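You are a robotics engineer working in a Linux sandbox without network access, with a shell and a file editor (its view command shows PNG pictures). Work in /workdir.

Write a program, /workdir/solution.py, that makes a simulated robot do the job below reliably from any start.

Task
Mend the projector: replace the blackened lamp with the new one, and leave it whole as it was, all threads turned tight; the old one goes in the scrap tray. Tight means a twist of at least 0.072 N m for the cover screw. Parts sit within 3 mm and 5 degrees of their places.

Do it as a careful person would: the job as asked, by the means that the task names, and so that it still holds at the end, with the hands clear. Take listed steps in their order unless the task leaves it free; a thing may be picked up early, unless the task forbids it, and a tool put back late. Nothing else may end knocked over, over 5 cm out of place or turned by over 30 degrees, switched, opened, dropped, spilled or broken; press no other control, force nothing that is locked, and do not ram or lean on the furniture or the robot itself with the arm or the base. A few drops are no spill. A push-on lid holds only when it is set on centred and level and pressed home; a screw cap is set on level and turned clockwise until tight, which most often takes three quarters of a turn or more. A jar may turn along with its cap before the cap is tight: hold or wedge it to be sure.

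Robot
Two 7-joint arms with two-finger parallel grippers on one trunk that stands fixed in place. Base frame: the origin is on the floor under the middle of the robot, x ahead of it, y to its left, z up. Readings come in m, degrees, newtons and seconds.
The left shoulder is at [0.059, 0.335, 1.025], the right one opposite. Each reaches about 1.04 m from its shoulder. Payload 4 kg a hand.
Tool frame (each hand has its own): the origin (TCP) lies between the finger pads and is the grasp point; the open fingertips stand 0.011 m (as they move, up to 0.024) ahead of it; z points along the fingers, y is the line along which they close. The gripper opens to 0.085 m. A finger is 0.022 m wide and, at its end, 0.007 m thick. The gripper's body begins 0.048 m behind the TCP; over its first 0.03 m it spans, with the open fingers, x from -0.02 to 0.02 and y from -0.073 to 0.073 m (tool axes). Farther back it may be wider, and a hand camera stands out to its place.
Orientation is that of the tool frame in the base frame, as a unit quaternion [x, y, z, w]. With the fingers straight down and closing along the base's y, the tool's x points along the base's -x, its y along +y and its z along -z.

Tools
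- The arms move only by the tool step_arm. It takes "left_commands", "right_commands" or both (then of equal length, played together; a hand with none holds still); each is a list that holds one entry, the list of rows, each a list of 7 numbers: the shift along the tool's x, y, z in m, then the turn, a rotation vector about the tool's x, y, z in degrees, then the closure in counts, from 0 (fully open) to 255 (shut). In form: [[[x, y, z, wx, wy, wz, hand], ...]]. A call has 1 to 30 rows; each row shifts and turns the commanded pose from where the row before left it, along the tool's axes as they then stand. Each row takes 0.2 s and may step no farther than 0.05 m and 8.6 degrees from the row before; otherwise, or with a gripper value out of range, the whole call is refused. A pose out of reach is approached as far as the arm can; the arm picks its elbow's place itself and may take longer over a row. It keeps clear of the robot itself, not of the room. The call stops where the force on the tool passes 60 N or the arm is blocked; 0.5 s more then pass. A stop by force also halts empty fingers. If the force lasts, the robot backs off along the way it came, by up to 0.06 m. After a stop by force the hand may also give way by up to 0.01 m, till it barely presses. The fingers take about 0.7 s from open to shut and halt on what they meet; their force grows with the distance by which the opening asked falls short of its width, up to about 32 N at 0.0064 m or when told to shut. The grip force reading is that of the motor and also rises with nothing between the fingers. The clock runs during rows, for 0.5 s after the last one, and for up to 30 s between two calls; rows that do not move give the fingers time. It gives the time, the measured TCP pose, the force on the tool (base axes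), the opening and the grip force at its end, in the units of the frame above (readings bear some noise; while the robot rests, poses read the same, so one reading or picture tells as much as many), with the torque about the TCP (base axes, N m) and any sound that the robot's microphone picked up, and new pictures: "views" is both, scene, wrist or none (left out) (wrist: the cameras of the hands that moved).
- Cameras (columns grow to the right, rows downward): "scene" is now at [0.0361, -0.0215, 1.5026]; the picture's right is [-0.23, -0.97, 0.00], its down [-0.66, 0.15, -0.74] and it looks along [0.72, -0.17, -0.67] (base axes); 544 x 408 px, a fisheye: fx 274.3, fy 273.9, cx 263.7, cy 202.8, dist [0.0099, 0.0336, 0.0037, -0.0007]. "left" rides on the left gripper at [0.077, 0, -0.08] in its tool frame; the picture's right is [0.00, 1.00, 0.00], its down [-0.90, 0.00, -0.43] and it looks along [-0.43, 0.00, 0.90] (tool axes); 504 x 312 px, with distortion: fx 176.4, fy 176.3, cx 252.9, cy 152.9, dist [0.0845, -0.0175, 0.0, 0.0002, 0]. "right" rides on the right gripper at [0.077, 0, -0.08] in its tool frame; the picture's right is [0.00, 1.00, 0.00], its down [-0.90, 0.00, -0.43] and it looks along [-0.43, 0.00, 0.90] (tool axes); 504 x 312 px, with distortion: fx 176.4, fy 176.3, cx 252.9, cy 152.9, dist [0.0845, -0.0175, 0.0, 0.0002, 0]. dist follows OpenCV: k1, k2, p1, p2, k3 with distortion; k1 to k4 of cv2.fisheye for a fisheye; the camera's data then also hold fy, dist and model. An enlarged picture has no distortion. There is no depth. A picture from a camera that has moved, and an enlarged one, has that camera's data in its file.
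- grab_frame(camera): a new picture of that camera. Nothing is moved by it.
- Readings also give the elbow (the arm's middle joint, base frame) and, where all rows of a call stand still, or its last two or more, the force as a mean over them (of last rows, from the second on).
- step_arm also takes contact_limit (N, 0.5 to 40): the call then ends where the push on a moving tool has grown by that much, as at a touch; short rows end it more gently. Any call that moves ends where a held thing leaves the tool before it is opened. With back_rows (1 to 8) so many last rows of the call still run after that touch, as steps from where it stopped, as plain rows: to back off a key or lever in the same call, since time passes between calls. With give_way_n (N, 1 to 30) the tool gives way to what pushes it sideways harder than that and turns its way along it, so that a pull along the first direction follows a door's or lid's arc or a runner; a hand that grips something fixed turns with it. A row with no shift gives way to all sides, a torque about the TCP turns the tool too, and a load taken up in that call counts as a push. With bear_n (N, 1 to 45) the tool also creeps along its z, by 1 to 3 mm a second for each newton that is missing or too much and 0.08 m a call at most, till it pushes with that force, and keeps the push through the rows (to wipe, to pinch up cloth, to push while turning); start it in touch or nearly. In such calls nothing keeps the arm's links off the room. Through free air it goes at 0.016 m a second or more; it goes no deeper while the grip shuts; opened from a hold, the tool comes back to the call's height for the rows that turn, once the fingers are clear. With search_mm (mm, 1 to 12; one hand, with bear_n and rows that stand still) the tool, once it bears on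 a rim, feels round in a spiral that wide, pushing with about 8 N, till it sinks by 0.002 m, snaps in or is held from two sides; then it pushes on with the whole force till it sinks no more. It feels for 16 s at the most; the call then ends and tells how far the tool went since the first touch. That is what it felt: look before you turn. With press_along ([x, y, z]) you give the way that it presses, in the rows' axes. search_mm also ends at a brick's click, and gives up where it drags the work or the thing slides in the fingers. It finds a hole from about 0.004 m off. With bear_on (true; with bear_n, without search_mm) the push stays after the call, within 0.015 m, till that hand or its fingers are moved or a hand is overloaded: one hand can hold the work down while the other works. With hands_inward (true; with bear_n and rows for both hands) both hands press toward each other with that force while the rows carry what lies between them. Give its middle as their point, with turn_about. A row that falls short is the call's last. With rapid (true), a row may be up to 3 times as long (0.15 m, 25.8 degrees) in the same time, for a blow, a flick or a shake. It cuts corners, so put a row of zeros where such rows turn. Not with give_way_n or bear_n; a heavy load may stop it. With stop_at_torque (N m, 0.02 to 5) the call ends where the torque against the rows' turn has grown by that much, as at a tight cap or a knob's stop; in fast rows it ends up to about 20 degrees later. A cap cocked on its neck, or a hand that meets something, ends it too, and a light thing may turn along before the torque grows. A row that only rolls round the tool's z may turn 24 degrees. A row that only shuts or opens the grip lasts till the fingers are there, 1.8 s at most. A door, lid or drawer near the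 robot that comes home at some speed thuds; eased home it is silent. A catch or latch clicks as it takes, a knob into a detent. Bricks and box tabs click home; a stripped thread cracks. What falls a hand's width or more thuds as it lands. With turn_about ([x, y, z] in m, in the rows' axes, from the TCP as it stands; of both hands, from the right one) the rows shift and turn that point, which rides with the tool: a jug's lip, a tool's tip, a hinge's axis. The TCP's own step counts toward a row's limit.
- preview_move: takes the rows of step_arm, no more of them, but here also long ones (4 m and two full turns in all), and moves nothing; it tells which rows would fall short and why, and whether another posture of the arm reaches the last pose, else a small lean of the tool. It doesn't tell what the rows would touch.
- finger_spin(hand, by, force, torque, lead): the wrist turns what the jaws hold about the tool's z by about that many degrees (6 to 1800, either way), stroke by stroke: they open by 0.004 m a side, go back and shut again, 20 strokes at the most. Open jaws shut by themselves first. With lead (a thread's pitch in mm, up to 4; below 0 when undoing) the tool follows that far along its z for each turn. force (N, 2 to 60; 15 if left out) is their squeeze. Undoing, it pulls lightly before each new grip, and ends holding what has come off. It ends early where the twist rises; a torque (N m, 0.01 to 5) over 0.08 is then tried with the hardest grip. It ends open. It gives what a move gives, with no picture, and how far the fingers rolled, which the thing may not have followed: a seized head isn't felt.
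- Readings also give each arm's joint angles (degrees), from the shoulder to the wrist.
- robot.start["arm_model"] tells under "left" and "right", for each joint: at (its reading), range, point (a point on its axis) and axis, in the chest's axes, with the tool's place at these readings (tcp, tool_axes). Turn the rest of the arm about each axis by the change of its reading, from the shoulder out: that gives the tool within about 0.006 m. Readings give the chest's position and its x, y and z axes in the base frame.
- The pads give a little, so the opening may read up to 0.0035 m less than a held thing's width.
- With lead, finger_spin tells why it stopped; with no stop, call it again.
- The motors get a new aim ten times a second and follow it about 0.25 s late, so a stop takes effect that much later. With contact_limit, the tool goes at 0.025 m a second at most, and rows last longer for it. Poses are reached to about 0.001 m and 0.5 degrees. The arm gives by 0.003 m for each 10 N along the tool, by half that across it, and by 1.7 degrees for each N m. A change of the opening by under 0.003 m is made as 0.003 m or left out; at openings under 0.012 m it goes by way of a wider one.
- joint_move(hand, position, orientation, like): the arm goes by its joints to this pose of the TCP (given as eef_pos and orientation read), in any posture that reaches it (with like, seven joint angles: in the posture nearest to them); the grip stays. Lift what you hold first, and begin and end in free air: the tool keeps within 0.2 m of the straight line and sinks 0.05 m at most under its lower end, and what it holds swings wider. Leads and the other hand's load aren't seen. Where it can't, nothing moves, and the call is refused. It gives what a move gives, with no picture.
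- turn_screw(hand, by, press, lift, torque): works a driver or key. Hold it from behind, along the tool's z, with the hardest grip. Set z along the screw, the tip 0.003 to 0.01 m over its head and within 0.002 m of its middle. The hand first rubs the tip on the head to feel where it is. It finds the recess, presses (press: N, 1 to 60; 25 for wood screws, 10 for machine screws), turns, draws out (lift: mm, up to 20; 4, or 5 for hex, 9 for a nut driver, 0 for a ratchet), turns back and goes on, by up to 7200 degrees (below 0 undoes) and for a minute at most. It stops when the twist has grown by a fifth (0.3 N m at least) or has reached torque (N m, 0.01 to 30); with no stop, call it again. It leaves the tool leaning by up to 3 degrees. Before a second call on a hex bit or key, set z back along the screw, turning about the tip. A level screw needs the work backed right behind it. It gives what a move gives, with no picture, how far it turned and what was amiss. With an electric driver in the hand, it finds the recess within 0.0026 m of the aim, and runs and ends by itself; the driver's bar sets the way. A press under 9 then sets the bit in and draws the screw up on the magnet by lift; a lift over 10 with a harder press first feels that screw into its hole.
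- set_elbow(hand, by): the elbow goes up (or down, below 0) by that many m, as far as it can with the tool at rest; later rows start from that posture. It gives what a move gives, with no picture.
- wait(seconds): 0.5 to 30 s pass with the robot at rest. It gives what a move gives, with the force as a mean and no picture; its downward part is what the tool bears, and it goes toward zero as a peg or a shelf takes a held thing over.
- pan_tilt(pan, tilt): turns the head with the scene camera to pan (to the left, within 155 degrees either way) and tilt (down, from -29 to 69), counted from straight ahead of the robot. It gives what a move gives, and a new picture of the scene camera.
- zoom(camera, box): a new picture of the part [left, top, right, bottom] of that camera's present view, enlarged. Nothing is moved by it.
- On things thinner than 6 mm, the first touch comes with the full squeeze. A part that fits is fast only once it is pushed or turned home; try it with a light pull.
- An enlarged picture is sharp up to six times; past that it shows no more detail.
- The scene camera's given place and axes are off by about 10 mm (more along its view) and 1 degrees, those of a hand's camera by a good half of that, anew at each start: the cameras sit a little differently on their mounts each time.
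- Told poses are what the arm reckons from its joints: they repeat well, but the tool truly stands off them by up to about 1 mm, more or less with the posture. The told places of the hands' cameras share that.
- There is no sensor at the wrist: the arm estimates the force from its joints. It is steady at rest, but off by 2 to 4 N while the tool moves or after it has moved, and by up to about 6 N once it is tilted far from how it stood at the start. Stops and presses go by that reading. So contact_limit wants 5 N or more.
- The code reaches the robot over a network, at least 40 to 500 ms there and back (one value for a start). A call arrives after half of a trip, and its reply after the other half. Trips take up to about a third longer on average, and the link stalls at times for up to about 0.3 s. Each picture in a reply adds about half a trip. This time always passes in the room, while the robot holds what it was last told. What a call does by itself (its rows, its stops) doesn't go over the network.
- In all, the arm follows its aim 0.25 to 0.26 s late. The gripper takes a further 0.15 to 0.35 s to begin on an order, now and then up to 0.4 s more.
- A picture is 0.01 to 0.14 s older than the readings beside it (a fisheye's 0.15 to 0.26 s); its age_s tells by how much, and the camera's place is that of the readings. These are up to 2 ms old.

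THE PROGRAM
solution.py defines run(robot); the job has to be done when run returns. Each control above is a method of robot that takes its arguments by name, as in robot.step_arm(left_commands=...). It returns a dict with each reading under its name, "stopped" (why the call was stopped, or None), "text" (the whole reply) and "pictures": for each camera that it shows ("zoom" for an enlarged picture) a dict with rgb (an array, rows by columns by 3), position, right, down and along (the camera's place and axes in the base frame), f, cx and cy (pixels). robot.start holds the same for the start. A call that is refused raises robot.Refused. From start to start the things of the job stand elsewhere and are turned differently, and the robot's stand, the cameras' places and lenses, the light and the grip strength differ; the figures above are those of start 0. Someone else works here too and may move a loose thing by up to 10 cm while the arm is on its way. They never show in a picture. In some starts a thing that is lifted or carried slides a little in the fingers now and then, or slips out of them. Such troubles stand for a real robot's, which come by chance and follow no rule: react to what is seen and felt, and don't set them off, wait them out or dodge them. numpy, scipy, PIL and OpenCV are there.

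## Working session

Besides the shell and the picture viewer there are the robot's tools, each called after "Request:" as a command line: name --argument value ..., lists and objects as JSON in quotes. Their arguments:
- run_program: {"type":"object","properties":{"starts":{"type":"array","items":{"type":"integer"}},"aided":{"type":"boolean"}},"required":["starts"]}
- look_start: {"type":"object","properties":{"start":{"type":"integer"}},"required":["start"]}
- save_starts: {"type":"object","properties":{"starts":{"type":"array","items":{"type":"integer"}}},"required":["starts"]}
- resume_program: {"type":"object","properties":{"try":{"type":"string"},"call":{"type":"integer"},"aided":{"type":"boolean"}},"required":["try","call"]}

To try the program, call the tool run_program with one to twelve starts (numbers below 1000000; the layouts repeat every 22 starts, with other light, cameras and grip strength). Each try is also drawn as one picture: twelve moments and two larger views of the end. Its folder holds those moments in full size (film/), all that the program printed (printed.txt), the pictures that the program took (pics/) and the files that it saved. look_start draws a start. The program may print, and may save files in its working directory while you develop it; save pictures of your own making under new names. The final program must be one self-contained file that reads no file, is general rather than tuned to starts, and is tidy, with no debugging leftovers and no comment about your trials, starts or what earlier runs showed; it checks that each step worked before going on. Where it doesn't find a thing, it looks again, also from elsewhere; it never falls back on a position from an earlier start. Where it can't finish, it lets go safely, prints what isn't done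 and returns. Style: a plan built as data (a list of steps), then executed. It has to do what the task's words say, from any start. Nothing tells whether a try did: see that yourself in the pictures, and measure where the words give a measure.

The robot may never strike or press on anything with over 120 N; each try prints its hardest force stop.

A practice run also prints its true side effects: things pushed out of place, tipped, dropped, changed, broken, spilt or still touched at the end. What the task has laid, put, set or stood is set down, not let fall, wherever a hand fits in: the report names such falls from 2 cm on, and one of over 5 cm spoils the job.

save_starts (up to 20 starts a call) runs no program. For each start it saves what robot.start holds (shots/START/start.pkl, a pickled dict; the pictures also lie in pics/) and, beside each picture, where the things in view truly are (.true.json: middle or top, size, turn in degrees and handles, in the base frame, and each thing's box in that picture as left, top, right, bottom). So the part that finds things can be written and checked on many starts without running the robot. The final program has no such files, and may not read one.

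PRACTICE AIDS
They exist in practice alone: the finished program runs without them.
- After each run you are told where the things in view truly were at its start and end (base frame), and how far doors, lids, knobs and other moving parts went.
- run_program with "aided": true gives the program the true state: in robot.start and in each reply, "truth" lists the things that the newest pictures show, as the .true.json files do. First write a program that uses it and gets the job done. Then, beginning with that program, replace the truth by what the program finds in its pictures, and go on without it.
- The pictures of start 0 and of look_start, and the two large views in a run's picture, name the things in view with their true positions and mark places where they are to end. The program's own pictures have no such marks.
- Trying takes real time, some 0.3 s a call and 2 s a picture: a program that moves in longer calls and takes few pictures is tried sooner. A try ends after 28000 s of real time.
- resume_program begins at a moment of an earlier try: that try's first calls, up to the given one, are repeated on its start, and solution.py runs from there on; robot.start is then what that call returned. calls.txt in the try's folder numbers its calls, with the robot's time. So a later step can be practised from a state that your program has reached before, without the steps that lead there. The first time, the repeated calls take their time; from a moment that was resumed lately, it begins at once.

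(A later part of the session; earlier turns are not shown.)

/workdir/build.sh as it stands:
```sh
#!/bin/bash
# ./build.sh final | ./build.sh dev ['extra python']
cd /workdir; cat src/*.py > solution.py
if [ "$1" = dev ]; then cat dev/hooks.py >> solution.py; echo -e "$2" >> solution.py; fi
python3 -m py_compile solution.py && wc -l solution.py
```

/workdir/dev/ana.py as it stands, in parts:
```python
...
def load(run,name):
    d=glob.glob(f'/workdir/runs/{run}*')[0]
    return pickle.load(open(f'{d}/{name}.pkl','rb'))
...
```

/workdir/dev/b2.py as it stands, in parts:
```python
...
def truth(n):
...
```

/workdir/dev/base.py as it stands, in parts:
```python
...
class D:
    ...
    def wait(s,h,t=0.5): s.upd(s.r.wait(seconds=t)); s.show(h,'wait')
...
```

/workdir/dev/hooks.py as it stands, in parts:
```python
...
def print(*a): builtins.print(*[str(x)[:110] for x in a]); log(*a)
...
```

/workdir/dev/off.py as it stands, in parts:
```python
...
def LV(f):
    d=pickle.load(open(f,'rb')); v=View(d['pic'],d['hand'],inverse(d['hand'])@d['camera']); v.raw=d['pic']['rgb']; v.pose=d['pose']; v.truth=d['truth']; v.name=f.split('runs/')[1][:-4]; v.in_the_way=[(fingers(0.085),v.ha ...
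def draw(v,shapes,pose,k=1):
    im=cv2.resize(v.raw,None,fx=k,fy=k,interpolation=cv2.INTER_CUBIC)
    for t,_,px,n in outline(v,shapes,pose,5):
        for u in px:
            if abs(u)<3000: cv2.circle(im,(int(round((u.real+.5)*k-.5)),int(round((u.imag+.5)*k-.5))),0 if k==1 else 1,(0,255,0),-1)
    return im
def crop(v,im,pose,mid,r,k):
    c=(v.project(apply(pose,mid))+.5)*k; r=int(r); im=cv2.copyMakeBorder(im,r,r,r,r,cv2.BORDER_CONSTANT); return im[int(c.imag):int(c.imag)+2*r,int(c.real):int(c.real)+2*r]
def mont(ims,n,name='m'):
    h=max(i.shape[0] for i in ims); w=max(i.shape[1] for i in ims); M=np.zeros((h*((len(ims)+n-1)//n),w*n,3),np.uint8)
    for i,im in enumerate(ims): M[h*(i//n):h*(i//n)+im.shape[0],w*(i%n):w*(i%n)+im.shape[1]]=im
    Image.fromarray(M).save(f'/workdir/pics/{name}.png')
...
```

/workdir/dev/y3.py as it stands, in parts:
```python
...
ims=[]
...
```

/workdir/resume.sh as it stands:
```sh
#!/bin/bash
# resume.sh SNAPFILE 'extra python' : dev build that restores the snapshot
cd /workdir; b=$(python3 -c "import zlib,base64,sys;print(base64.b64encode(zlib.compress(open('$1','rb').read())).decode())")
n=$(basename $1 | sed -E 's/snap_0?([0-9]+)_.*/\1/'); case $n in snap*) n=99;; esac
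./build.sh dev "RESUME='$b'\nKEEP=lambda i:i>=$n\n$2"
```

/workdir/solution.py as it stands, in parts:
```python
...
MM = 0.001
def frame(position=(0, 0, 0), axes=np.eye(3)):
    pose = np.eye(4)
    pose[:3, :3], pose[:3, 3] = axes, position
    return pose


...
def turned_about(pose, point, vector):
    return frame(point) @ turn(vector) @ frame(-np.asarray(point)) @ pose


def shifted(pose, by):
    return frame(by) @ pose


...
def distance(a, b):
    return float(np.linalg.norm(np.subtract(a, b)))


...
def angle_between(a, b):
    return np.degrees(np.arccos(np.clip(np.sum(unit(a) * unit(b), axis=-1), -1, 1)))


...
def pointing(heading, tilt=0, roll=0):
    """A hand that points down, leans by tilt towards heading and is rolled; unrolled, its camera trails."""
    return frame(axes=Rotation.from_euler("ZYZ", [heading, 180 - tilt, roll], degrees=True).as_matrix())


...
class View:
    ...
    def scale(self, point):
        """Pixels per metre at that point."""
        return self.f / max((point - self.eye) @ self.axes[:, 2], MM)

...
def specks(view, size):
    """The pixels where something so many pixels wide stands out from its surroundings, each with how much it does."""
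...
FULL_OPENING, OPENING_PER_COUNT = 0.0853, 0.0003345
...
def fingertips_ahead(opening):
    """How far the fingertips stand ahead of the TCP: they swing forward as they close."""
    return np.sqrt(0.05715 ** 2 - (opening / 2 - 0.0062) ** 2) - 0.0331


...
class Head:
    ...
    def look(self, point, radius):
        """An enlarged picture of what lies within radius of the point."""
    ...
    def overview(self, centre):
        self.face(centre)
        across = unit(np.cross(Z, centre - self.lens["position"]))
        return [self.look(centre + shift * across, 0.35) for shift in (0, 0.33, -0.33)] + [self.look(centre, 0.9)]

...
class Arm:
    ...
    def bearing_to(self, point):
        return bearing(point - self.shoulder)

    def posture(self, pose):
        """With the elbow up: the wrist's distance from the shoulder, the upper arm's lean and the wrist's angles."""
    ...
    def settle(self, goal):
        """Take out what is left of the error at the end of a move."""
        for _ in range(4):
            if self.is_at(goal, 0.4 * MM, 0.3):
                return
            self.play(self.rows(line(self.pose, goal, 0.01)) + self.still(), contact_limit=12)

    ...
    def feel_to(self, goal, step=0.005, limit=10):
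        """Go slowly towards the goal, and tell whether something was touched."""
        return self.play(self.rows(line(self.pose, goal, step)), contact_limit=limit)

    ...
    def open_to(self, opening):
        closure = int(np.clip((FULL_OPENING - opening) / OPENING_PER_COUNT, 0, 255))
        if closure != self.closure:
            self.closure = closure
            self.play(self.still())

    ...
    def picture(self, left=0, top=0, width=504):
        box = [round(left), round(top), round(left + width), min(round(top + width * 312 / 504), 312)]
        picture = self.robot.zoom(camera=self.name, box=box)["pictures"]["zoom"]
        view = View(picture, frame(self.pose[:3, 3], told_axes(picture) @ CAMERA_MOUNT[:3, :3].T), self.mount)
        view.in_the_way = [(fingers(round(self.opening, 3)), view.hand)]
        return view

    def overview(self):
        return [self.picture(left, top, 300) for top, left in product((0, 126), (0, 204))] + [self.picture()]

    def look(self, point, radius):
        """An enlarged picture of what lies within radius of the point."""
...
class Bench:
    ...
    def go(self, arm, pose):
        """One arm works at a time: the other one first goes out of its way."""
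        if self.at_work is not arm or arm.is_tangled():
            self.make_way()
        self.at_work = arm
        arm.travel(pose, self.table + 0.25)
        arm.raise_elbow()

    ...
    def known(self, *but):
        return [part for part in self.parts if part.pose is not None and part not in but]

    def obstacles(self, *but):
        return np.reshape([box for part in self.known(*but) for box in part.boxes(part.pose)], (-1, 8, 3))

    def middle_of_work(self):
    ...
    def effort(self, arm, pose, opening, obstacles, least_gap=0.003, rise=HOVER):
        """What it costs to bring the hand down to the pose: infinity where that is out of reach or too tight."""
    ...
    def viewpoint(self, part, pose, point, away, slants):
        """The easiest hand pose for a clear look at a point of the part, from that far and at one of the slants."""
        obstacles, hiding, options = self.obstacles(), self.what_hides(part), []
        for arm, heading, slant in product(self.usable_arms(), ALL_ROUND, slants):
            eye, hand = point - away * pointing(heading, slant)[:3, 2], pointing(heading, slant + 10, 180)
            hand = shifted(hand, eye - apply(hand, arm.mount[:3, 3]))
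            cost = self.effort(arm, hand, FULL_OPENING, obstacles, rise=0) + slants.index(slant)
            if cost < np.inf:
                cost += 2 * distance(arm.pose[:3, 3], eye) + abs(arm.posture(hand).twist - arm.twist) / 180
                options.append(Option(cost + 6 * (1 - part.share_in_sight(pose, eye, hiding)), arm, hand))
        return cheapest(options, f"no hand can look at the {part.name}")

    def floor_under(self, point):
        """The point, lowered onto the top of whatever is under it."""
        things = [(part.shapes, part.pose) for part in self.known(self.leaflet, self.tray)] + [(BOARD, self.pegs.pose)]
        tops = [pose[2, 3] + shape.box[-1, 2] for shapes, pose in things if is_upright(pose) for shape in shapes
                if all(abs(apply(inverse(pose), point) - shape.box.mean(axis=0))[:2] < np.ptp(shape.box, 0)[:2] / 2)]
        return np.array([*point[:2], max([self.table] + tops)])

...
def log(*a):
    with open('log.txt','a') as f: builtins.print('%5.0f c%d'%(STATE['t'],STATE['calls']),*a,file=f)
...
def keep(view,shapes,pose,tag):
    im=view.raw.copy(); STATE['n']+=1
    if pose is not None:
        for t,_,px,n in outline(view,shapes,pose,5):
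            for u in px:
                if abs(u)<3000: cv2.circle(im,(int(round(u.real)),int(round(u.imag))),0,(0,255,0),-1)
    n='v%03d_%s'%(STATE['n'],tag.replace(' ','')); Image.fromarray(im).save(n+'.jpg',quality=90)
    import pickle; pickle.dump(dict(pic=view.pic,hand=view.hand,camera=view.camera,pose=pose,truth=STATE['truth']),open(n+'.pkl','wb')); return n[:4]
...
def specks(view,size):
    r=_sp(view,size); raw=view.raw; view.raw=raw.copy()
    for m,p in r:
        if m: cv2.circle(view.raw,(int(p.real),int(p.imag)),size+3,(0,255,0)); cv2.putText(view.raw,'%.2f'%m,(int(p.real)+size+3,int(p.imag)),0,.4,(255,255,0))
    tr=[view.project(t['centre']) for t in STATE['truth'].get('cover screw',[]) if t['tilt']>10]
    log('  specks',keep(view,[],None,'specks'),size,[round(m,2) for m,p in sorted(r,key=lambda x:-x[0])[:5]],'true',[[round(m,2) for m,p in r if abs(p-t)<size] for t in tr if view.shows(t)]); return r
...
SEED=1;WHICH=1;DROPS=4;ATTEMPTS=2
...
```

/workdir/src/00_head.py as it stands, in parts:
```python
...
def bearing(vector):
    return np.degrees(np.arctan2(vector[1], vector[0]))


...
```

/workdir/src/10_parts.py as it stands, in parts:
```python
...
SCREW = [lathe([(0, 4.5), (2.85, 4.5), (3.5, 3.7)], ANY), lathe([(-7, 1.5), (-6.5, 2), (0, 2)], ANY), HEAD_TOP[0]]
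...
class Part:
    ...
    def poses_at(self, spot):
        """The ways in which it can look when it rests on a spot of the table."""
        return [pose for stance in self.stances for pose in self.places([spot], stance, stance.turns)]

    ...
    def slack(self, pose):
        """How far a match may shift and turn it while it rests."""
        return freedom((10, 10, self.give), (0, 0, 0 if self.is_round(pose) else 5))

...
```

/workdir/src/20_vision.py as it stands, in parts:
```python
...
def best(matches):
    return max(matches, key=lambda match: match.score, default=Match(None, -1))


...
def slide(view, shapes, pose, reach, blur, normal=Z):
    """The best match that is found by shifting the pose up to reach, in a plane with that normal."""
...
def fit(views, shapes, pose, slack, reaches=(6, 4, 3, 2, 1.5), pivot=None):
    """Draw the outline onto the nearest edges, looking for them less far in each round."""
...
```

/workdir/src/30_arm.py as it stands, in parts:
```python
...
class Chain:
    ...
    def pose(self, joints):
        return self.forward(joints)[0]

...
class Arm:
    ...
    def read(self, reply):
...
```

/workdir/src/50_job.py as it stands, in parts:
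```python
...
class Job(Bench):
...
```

View /workdir/pics/m.png

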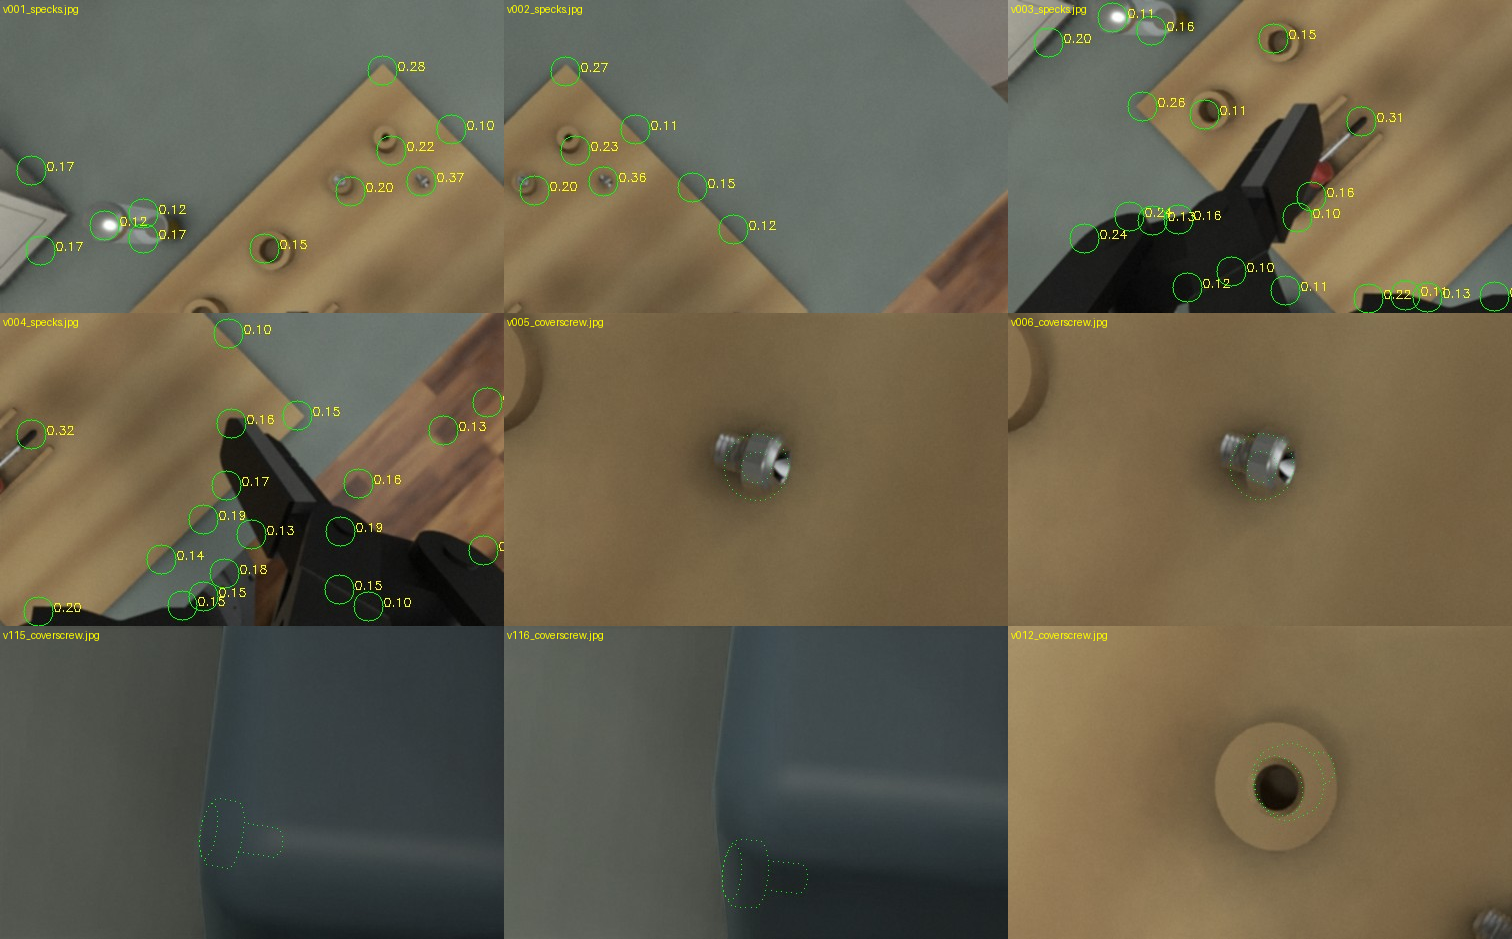

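```bash
cd /workdir; cat > dev/c7.py <<'EOF'
exec(open('/workdir/dev/tour.py').read())
s=Job(Fake).screws[0]; ims=[]
for f in ('056_start19/v005','056_start19/v006','055_start19/v036'):
    v=LV(glob.glob('/workdir/runs/'+f+'*.pkl')[0]); t=[t for t in v.truth['cover screw'] if t['tilt']>10][0]; print(t)
    G=s.poses_at([*t['centre'][:2],.748]); R=[]
    for g in G:
        m=slide(v,SCREW,g,.006,1); m=fit([v],SCREW,m.pose,s.slack(m.pose)); R.append(m)
    print([round(m.score,2) for m in R])
    k=5; m=best(R[1:]) if t['tilt']<100 else R[0]; print(bearing(m.pose[:3,2]))
    ims+=[crop(v,cv2.resize(v.raw,None,fx=k,fy=k,interpolation=cv2.INTER_CUBIC),m.pose,s.middle,250,k),crop(v,draw(v,SCREW,m.pose,k),m.pose,s.middle,250,k)]
mont(ims[0::2]+ims[1::2],3)
EOF
python3 dev/c7.py
```

```text
{'name': 'cover screw', 'centre': [0.713, -0.349, 0.752], 'size': [0.009, 0.009, 0.01], 'yaw': 69.0, 'tilt': 68, 'foot_top_z': [0.744, 0.76]}
[0.39, 0.39, 0.38, 0.31, 0.31, 0.32, 0.43, 0.34, 0.21, 0.25, 0.25, 0.27, 0.36, 0.44, 0.32, 0.27, 0.21, 0.16, 0.23, 0.27, 0.34, 0.31, 0.22, 0.27, 0.23]
175.62233890840824
{'name': 'cover screw', 'centre': [0.713, -0.349, 0.752], 'size': [0.009, 0.009, 0.01], 'yaw': 69.0, 'tilt': 68, 'foot_top_z': [0.744, 0.76]}
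[0.35, 0.34, 0.37, 0.33, 0.28, 0.31, 0.4, 0.27, 0.22, 0.18, 0.19, 0.19, 0.4, 0.41, 0.35, 0.3, 0.23, 0.18, 0.23, 0.27, 0.25, 0.31, 0.3, 0.27, 0.37]
176.22965449482047
{'name': 'cover screw', 'centre': [0.662, -0.31, 0.753], 'size': [0.009, 0.009, 0.01], 'yaw': -104.0, 'tilt': 180, 'foot_top_z': [0.748, 0.758]}
[0.54, 0.29, 0.36, 0.35, 0.25, 0.31, 0.45, 0.52, 0.56, 0.54, 0.55, 0.58, 0.54, 0.55, 0.35, 0.42, 0.38, 0.38, 0.27, 0.35, 0.26, 0.26, 0.18, 0.26, 0.22]
0.0
```

View /workdir/pics/m.png

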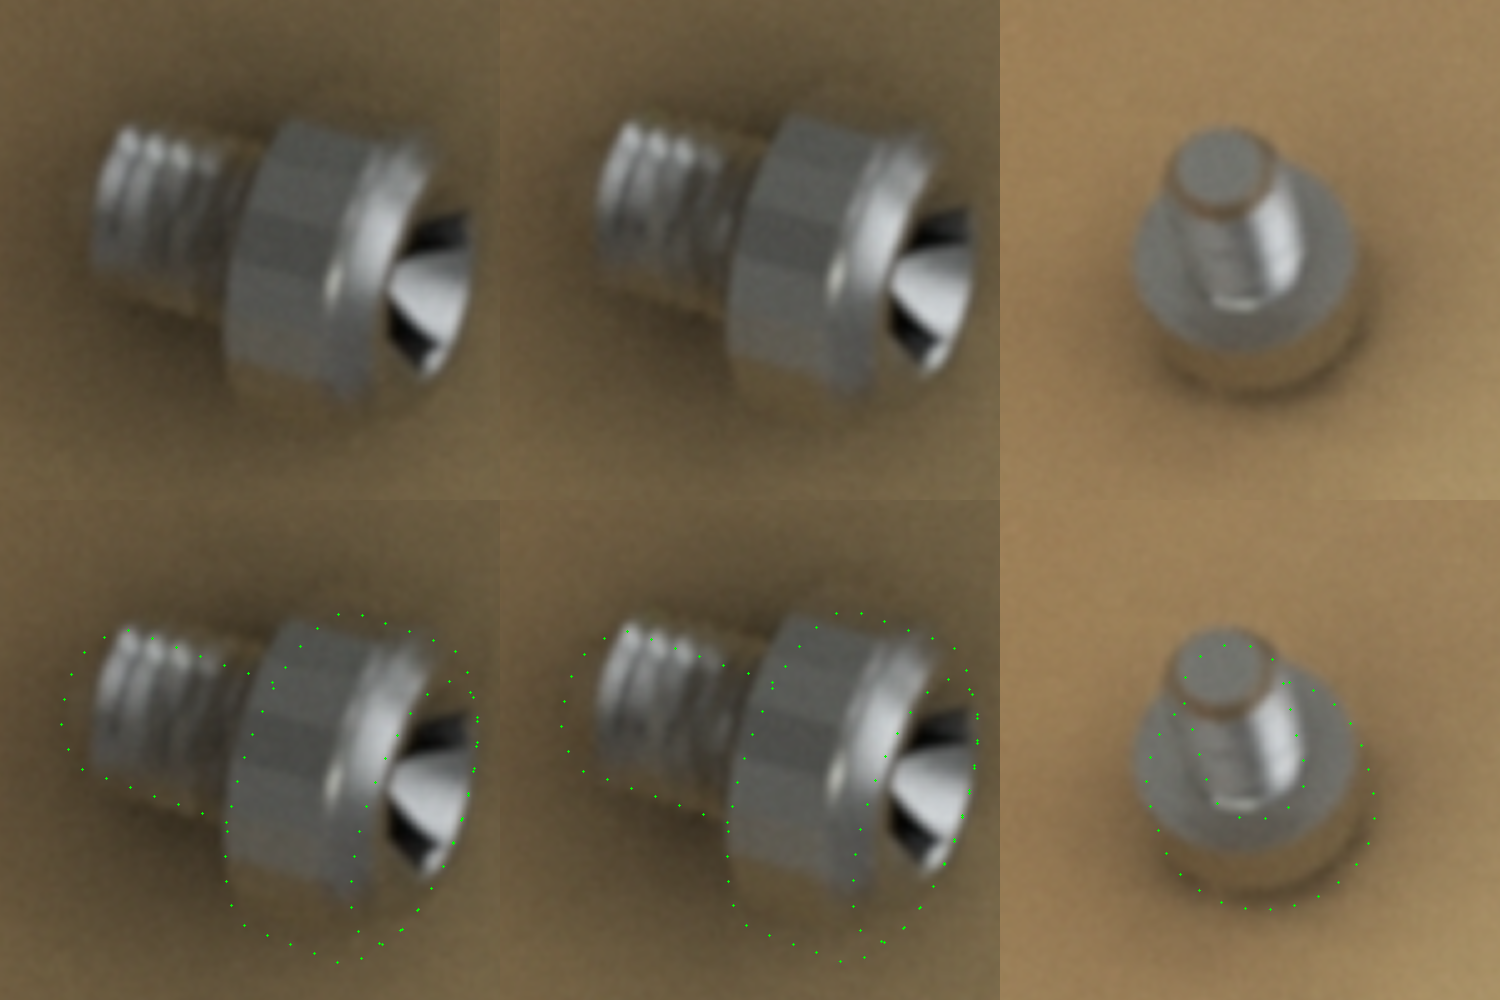

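```bash
cd /workdir; cat > /tmp/e6.py <<'EOF'
import sys; sys.path.insert(0,'/workdir/dev'); from ed import *
sub(B,'''        return np.reshape([box for part in self.known(*but) for box in part.boxes(part.pose)], (-1, 8, 3))
''','''        """Boxes round the things.  A hand comes from above, so the room under an overhang is no use to it."""
        boxes = np.reshape([box for part in self.known(*but) for box in part.boxes(part.pose)], (-1, 8, 3))
        boxes[np.ptp(boxes[:, ::2, 2], axis=1) < 0.1 * MM, ::2, 2] = self.table - 0.01
        return boxes
''')
sub(B,'''self.effort(arm, hand, FULL_OPENING, obstacles, rise=0)''','''self.effort(arm, hand, FULL_OPENING, obstacles, 0.01, 0)''')
EOF
python3 /tmp/e6.py
cat > dev/x13.py <<'EOF'
def EXPERIMENT(job):
    rng=np.random.default_rng(SEED); s=job.screws[WHICH]; arm=job.arms[ARM]; job.at_work=arm
    def true(near):
        c=[t for t in STATE['truth'].get('cover screw',[]) if t['tilt']>10]
        return c[0] if c else None
    sites=[job.peg_mid+d for d in ()] if 0 else SITES(job)
    for k,site in enumerate(sites):
        site=job.floor_under(np.array(site)); hand=pointing(arm.bearing_to(site)+rng.uniform(-60,60),rng.uniform(0,25),180)
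        job.go(arm,shifted(hand,site+[0,0,.045+.04*(k%2)])); arm.open_to(.03); arm.read(arm.robot.wait(seconds=1.5)); arm.open_to(FULL_OPENING)
        _,a,pose,_=job.viewpoint(s,frame(site),site,.24,(15,0,30)); job.go(a,pose)
        for v in a.overview()[:-1]: specks(v,round(.009*v.scale(site)))
        a.picture(); t=true(site); log('DROP',k,site,t)
        if not t: return
        c=np.array(t['centre']); fl=job.floor_under(c)
        for sl in ((0,15,30),(15,30),(0,15,30)):
            _,a,pose,_=job.viewpoint(s,frame(c),c,.155,sl)
            if sl[0]==0 and k%2==0 and STATE.get('seen')==k: pose=turned_about(pose,c,50*Z*(1 if a.posture(turned_about(pose,c,50*Z)).twist<a.twist else -1))
            STATE['seen']=k
            if job.effort(a,pose,FULL_OPENING,job.obstacles(),.01,0)==np.inf: continue
            job.go(a,pose); v=a.look(c,.01); log('  close',keep(v,[],None,'close'),'slant %.0f'%angle_between(v.eye-c,Z),'floor %.3f'%fl[2])
        opts=[(job.effort(arm,shifted(pointing(h,0,180),fl+[0,0,.008+fingertips_ahead(.02)]),.02,job.obstacles()),h) for h in range(0,360,15)]
        cost,h=min(opts); log('  pick cost',cost)
        if cost==np.inf: return
        g=shifted(pointing(h,0,180),[c[0],c[1],fl[2]+fingertips_ahead(.009)+.0005])
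        job.go(arm,shifted(g,.04*Z)); arm.open_to(.02); arm.feel_to(shifted(g,.006*Z)); arm.settle(g); arm.open_to(0); log('  picked',arm.opening)
        arm.feel_to(shifted(g,.02*Z))
EOF
./resume.sh runs/053_start19/snap_trouble_c335.pkl 'SEED=1;WHICH=1;ARM=1\nSITES=lambda j:[(.62,-.31,0),(.6,-.45,0),(.68,-.46,0),(.58,-.3,0),(.47,-.2,0),(.75,-.47,0),(.577,-.026,0),(.64,-.33,0),(.63,-.47,0),(.6,-.29,0),(.7,-.45,0),(.6,-.44,0)]'; cat dev/x13.py >> solution.py; python3 -m py_compile solution.py
```

```text
2187 solution.py
```

Request:
resume_program --try "053_start19" --call 335 --aided true

```text
start 19: the program ran to its end; ended at 718 s after 16 calls; force stops 0; side effects: none; picture: runs/057_start19/film.png
truly, at the start (base frame, m): projector middle [0.599, 0.03, 0.81], turned -111.0 degrees; lamp middle [0.824, -0.186, 0.768], turned 0.0 degrees; lamp cover middle [0.577, -0.026, 0.843], turned -111.0 degrees; scrap tray top [0.712, 0.265, 0.744], turned -92.0 degrees
truly, at the end (base frame, m): projector middle [0.598, 0.03, 0.81], turned -112.0 degrees; lamp middle [0.824, -0.186, 0.768], turned 0.0 degrees; lamp cover middle [0.576, -0.025, 0.843], turned -112.0 degrees; cover screw middle [0.751, -0.306, 0.759], turned -17.0 degrees; cover screw middle [0.624, -0.31, 0.753], turned -29.0 degrees; scrap tray top [0.712, 0.265, 0.744], turned -92.0 degrees; projector board middle [0.667, -0.255, 0.75], turned -90.0 degrees; stubby screwdriver middle [0.671, -0.194, 0.764], turned -91.0 degrees; scrap tray middle [0.712, 0.265, 0.752], turned -92.0 degrees
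The projector is mended.
```

```bash
cd /workdir; cut -c1-200 runs/057_start19/log.txt; sed -i 's/a.picture(); t=true(site)/a.look(site,.12); t=true(site)/' dev/x13.py; python3 - <<'EOF'
s=open('/workdir/dev/x13.py').read()
s=s.replace("a.look(site,.12); t=true(site)","t=None\n        for r in (.03,.06,.12):\n            a.look(site,r); t=t or true(site)\n        pass")
s=s.replace("pass; log('DROP'","log('DROP'")
open('/workdir/dev/x13.py','w').write(s)
EOF
./resume.sh runs/053_start19/snap_trouble_c335.pkl 'SEED=1;WHICH=1;ARM=1\nSITES=lambda j:[(.62,-.31,0),(.6,-.45,0),(.68,-.46,0),(.58,-.3,0),(.47,-.2,0),(.75,-.47,0),(.577,-.026,0),(.64,-.33,0),(.63,-.47,0),(.6,-.29,0),(.7,-.45,0),(.6,-.44,0)]'; cat dev/x13.py >> solution.py; python3 -m py_compile solution.py
```

```text
  695 c336 The projector is mended.
  714 c350   specks v001 12 [np.float64(0.28), np.float64(0.26), np.float64(0.25), np.float64(0.24), np.float64(0.23)] true []
  714 c350   specks v002 12 [np.float64(0.25), np.float64(0.25), np.float64(0.24), np.float64(0.23), np.float64(0.21)] true []
  714 c350   specks v003 12 [np.float64(0.23), np.float64(0.22), np.float64(0.2), np.float64(0.19), np.float64(0.19)] true []
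  714 c350   specks v004 12 [np.float64(0.24), np.float64(0.23), np.float64(0.22), np.float64(0.21), np.float64(0.21)] true []
  714 c351 DROP 0 [ 0.62   -0.31    0.7478] None
  714 c351 END real 21
2187 solution.py
```

Request:
resume_program --try "053_start19" --call 335 --aided true

```text
start 19: the program ran to its end; ended at 719 s after 18 calls; force stops 0; side effects: none; picture: runs/058_start19/film.png
truly, at the start (base frame, m): projector middle [0.599, 0.03, 0.81], turned -111.0 degrees; lamp middle [0.824, -0.186, 0.768], turned 0.0 degrees; lamp cover middle [0.577, -0.026, 0.843], turned -111.0 degrees; scrap tray top [0.712, 0.265, 0.744], turned -92.0 degrees
truly, at the end (base frame, m): projector middle [0.598, 0.03, 0.81], turned -112.0 degrees; lamp middle [0.824, -0.186, 0.768], turned 0.0 degrees; lamp cover middle [0.576, -0.025, 0.843], turned -112.0 degrees; cover screw middle [0.751, -0.306, 0.759], turned -17.0 degrees; cover screw middle [0.624, -0.311, 0.753], turned -22.0 degrees; scrap tray top [0.712, 0.265, 0.744], turned -92.0 degrees; projector board middle [0.667, -0.255, 0.75], turned -90.0 degrees; stubby screwdriver middle [0.671, -0.194, 0.764], turned -91.0 degrees; scrap tray middle [0.712, 0.265, 0.752], turned -92.0 degrees
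The projector is mended.
```

```bash
cd /workdir; python3 - <<'EOF'
import pickle,glob
for f in sorted(glob.glob('runs/058_start19/v*.pkl')): print(pickle.load(open(f,'rb'))['truth'].get('cover screw'))
s=open('/workdir/dev/x13.py').read()
s=s.replace("if t['tilt']>10]","if distance(t['centre'],job.screws[1-WHICH].centre)>.01]")
open('/workdir/dev/x13.py','w').write(s)
EOF
./resume.sh runs/053_start19/snap_trouble_c335.pkl 'SEED=1;WHICH=1;ARM=1\nSITES=lambda j:[(.62,-.31,0),(.6,-.45,0),(.68,-.46,0),(.58,-.3,0),(.47,-.2,0),(.75,-.47,0),(.577,-.026,0),(.64,-.33,0),(.63,-.47,0),(.6,-.29,0),(.7,-.45,0),(.6,-.44,0)]'; cat dev/x13.py >> solution.py; python3 -m py_compile solution.py
```

```text
[{'name': 'cover screw', 'centre': [0.751, -0.306, 0.759], 'size': [0.009, 0.009, 0.01], 'yaw': -17.0, 'tilt': 0, 'foot_top_z': [0.753, 0.764]}, {'name': 'cover screw', 'centre': [0.624, -0.311, 0.753], 'size': [0.009, 0.009, 0.01], 'yaw': -22.0, 'tilt': 0, 'foot_top_z': [0.748, 0.758]}]
[{'name': 'cover screw', 'centre': [0.751, -0.306, 0.759], 'size': [0.009, 0.009, 0.01], 'yaw': -17.0, 'tilt': 0, 'foot_top_z': [0.753, 0.764]}, {'name': 'cover screw', 'centre': [0.624, -0.311, 0.753], 'size': [0.009, 0.009, 0.01], 'yaw': -22.0, 'tilt': 0, 'foot_top_z': [0.748, 0.758]}]
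[{'name': 'cover screw', 'centre': [0.751, -0.306, 0.759], 'size': [0.009, 0.009, 0.01], 'yaw': -17.0, 'tilt': 0, 'foot_top_z': [0.753, 0.764]}, {'name': 'cover screw', 'centre': [0.624, -0.311, 0.753], 'size': [0.009, 0.009, 0.01], 'yaw': -22.0, 'tilt': 0, 'foot_top_z': [0.748, 0.758]}]
[{'name': 'cover screw', 'centre': [0.751, -0.306, 0.759], 'size': [0.009, 0.009, 0.01], 'yaw': -17.0, 'tilt': 0, 'foot_top_z': [0.753, 0.764]}, {'name': 'cover screw', 'centre': [0.624, -0.311, 0.753], 'size': [0.009, 0.009, 0.01], 'yaw': -22.0, 'tilt': 0, 'foot_top_z': [0.748, 0.758]}]
2187 solution.py
```

Request:
resume_program --try "053_start19" --call 335 --aided true

```text
start 19: the program ran to its end; ended at 977 s after 178 calls; force stops 0; side effects: pj screw1 on the floor; picture: runs/059_start19/film.png
truly, at the start (base frame, m): projector middle [0.599, 0.03, 0.81], turned -111.0 degrees; lamp middle [0.824, -0.186, 0.768], turned 0.0 degrees; lamp cover middle [0.577, -0.026, 0.843], turned -111.0 degrees; scrap tray top [0.712, 0.265, 0.744], turned -92.0 degrees
truly, at the end (base frame, m): projector middle [0.598, 0.03, 0.81], turned -112.0 degrees; lamp middle [0.824, -0.186, 0.768], turned 0.0 degrees; lamp cover middle [0.576, -0.025, 0.843], turned -112.0 degrees; scrap tray top [0.712, 0.265, 0.744], turned -92.0 degrees; projector board middle [0.667, -0.255, 0.75], turned -90.0 degrees; stubby screwdriver middle [0.671, -0.194, 0.764], turned -91.0 degrees; scrap tray middle [0.712, 0.265, 0.752], turned -92.0 degrees
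The projector is mended.
CRASH Trouble('no hand can look at the cover screw')
```

```bash
cd /workdir; sed -E 's/np.float64//g' runs/059_start19/log.txt | cut -c1-200 | head -90;  python3 - <<'EOF'
exec(open('/workdir/dev/off.py').read())
ims=[]
for f in sorted(glob.glob('/workdir/runs/059_start19/v*close.jpg')):
    im=np.array(Image.open(f))[96:216,192:312]; ims.append(cv2.resize(im,None,fx=2.5,fy=2.5,interpolation=cv2.INTER_CUBIC))
mont(ims,6)
EOF
```

```text
  695 c336 The projector is mended.
  714 c350   specks v001 12 [(0.28), (0.26), (0.25), (0.24), (0.23)] true []
  714 c350   specks v002 12 [(0.25), (0.23), (0.23), (0.22), (0.21)] true []
  714 c350   specks v003 12 [(0.22), (0.21), (0.19), (0.19), (0.19)] true []
  714 c350   specks v004 12 [(0.23), (0.22), (0.22), (0.2), (0.2)] true []
  714 c353 DROP 0 [ 0.62   -0.31    0.7478] {'name': 'cover screw', 'centre': [0.624, -0.31, 0.753], 'size': [0.009, 0.009, 0.01], 'yaw': -29.0, 'tilt': 0, 'foot_top_z': [0.748, 0.758]}
  724 c357   close v005 slant 0 floor 0.748
  731 c361   close v006 slant 15 floor 0.748
  739 c365   close v007 slant 0 floor 0.748
  739 c365   pick cost 0.0
  760 c375   picked 0.0087
  780 c390   specks v008 12 [(0.34), (0.3), (0.24), (0.24), (0.21)] true [[(0.34)]]
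  780 c390   specks v009 12 [(0.34), (0.21), (0.21), (0.17), (0.17)] true [[(0.34)]]
  780 c390   specks v010 12 [(0.29), (0.28), (0.27), (0.25), (0.24)] true [[(0.28)]]
  780 c390   specks v011 12 [(0.32), (0.29), (0.25), (0.23), (0.22)] true [[(0.32)]]
  780 c393 DROP 1 [ 0.6    -0.45    0.7398] {'name': 'cover screw', 'centre': [0.54, -0.443, 0.744], 'size': [0.009, 0.009, 0.01], 'yaw': 62.0, 'tilt': 68, 'foot_top_z': [0.736, 0.752]}
  790 c397   close v012 slant 0 floor 0.740
  796 c401   close v013 slant 15 floor 0.740
  804 c405   close v014 slant 0 floor 0.740
  804 c405   pick cost 0.0013189436106218525
  821 c415   picked 0.012
  841 c430   specks v015 12 [(0.31), (0.26), (0.26), (0.19), (0.18)] true [[(0.31)]]
  841 c430   specks v016 12 [(0.31), (0.28), (0.21), (0.17), (0.17)] true [[(0.31)]]
  841 c430   specks v017 12 [(0.26), (0.25), (0.23), (0.21), (0.21)] true []
  841 c430   specks v018 12 [(0.26), (0.25), (0.21), (0.21), (0.21)] true []
  841 c433 DROP 2 [ 0.68   -0.46    0.7398] {'name': 'cover screw', 'centre': [0.655, -0.462, 0.744], 'size': [0.009, 0.009, 0.01], 'yaw': 115.0, 'tilt': 68, 'foot_top_z': [0.736, 0.752]}
  851 c437   close v019 slant 0 floor 0.740
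  853 c439   close v020 slant 15 floor 0.740
  861 c443   close v021 slant 0 floor 0.740
  861 c443   pick cost 0.0
  882 c453   picked 0.0092
  904 c464     ELBOW [-49.6, 40.0, -42.4, 102.1, 2.1, 40.0, 74.7] [-34.5, 33.9, -17.8, 102.8, -22.2, 42.6, 96.2] None
  904 c469   specks v022 12 [(0.3), (0.28), (0.22), (0.22), (0.21)] true [[(0.3)]]
  904 c469   specks v023 12 [(0.28), (0.27), (0.24), (0.24), (0.23)] true [[(0.27)]]
  904 c469   specks v024 12 [(0.28), (0.25), (0.23), (0.23), (0.22)] true [[(0.28)]]
  904 c469   specks v025 12 [(0.32), (0.29), (0.25), (0.25), (0.23)] true [[(0.29)]]
  904 c472 DROP 3 [ 0.58   -0.3     0.7478] {'name': 'cover screw', 'centre': [0.512, -0.37, 0.744], 'size': [0.009, 0.009, 0.01], 'yaw': 170.0, 'tilt': 68, 'foot_top_z': [0.736, 0.751]}
  914 c476   close v026 slant 0 floor 0.740
  924 c480   close v027 slant 15 floor 0.740
  930 c484   close v028 slant 1 floor 0.740
  930 c484   pick cost 0.0534505688725933
  948 c494   picked 0.0092
  959 c499     right 1 {} [0.4703, -0.1998, 0.7846] F [-0.5, 0.1, -0.2] T 0.14 w 0.0297 g 0.0 j [12, 38, -7, 109, 8, 32, -1]  heard: thud
  972 c505     ELBOW [-43.8, 32.6, -41.2, 117.4, -6.8, 33.8, 88.9] [-32.2, 28.2, -24.3, 117.8, -23.1, 36.4, 104.8] None
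  972 c510   specks v029 12 [(0.21), (0.18), (0.17), (0.15), (0.15)] true [[]]
  972 c510   specks v030 12 [(0.23), (0.22), (0.22), (0.2), (0.2)] true [[]]
  972 c510   specks v031 12 [(0.23), (0.23), (0.22), (0.2), (0.17)] true [[]]
  972 c510   specks v032 12 [(0.24), (0.23), (0.22), (0.22), (0.22)] true [[]]
  972 c513 DROP 4 [ 0.47   -0.2     0.7398] {'name': 'cover screw', 'centre': [0.4, -0.231, 0.1], 'size': [0.009, 0.009, 0.01], 'yaw': -122.0, 'tilt': 147, 'foot_top_z': [0.092, 0.108]}
  972 c513 Traceback (most recent call last):
  File "solution.py", line 2173, in run
    if EXPERIMENT: EXPERIMENT(STATE['job'])
                   ~~~~~~~~~~^^^^^^^^^^^^^^
  File "solution.py", line 2206, in EXPERIMENT
    _,a,pose,_=job.viewpoint(s,frame(c),c,.155,sl)
               ~~~~~~~~~~~~~^^^^^^^^^^^^^^^^^^^^^^
  File "solution.py", line 1143, in viewpoint
    return cheapest(options, f"no hand can look at the {part.name}")
  File "solution.py", line 989, in cheapest
    raise Trouble(trouble)
<run_path>.Trouble: no hand can look at the cover screw

  972 c513 END real 195
```

View /workdir/pics/m.png

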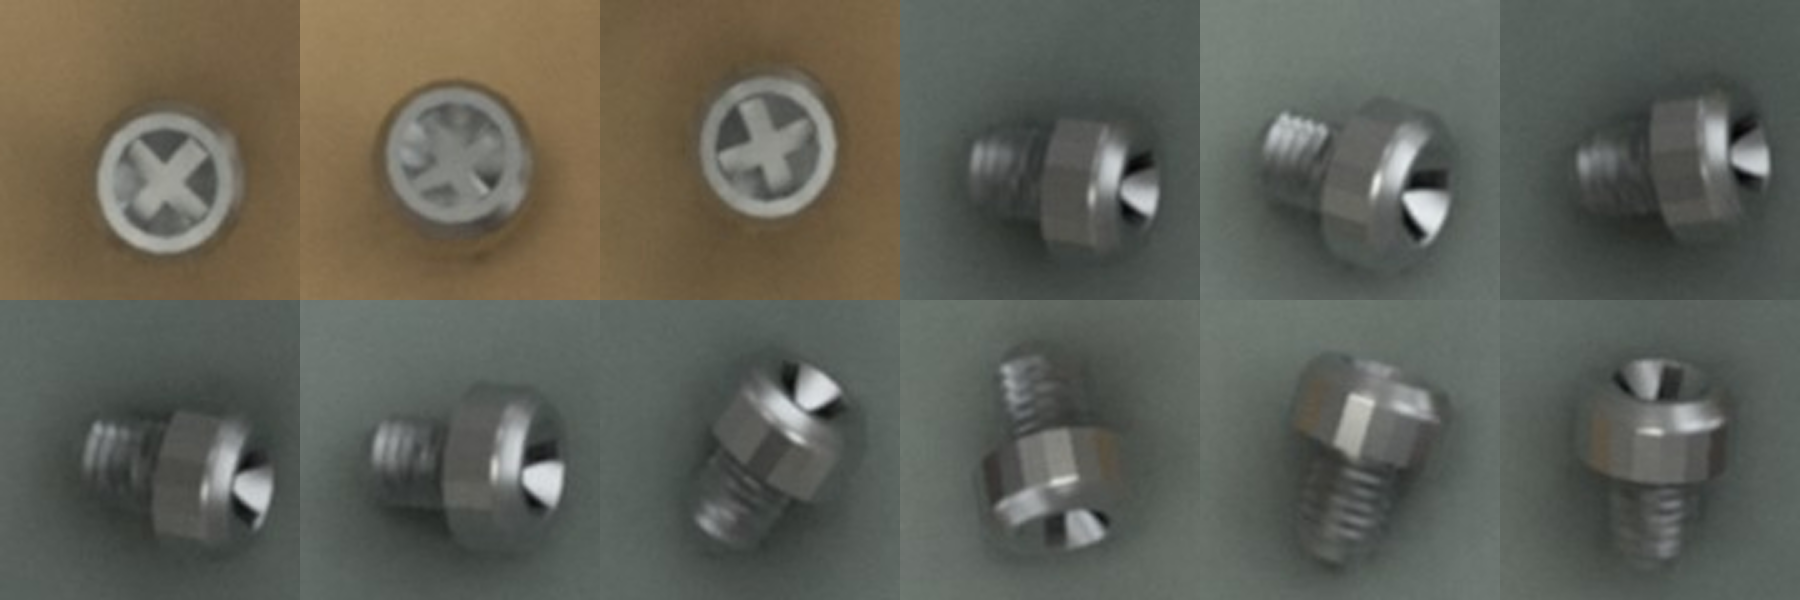

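```bash
cd /workdir; cat > dev/c8.py <<'EOF'
exec(open('/workdir/dev/off.py').read())
def foreign(rgb,size):
    image=np.log(0.05+cv2.GaussianBlur(rgb,(0,0),1.5))
    usual=(cv2.medianBlur(np.uint8(np.clip(60*image+170.5,0,255)),size)-170.)/60
    d=image-cv2.GaussianBlur(usual,(0,0),5); l=d.mean(axis=2)
    return np.linalg.norm(d-l[...,None],axis=2),l
ims=[]
for f in sorted(glob.glob('/workdir/runs/059_start19/v*close.pkl'))[::2]+glob.glob('/workdir/runs/056_start19/v00[57]*.pkl')+glob.glob('/workdir/runs/055_start19/v036*.pkl'):
    v=LV(f); c,l=foreign(v.rgb,151); cr=lambda im:cv2.resize(im[96:216,192:312],None,fx=1.6,fy=1.6)
    g=lambda x:np.uint8(np.clip(255*np.dstack([x]*3),0,255))
    ims.append(np.vstack([cr(v.raw),cr(g(c*5)),cr(g(np.tanh((c/.06)**2+(np.maximum(l,0)/.3)**2)))]))
mont(ims,9)
EOF
python3 dev/c8.py
```

```text
(no output)
```

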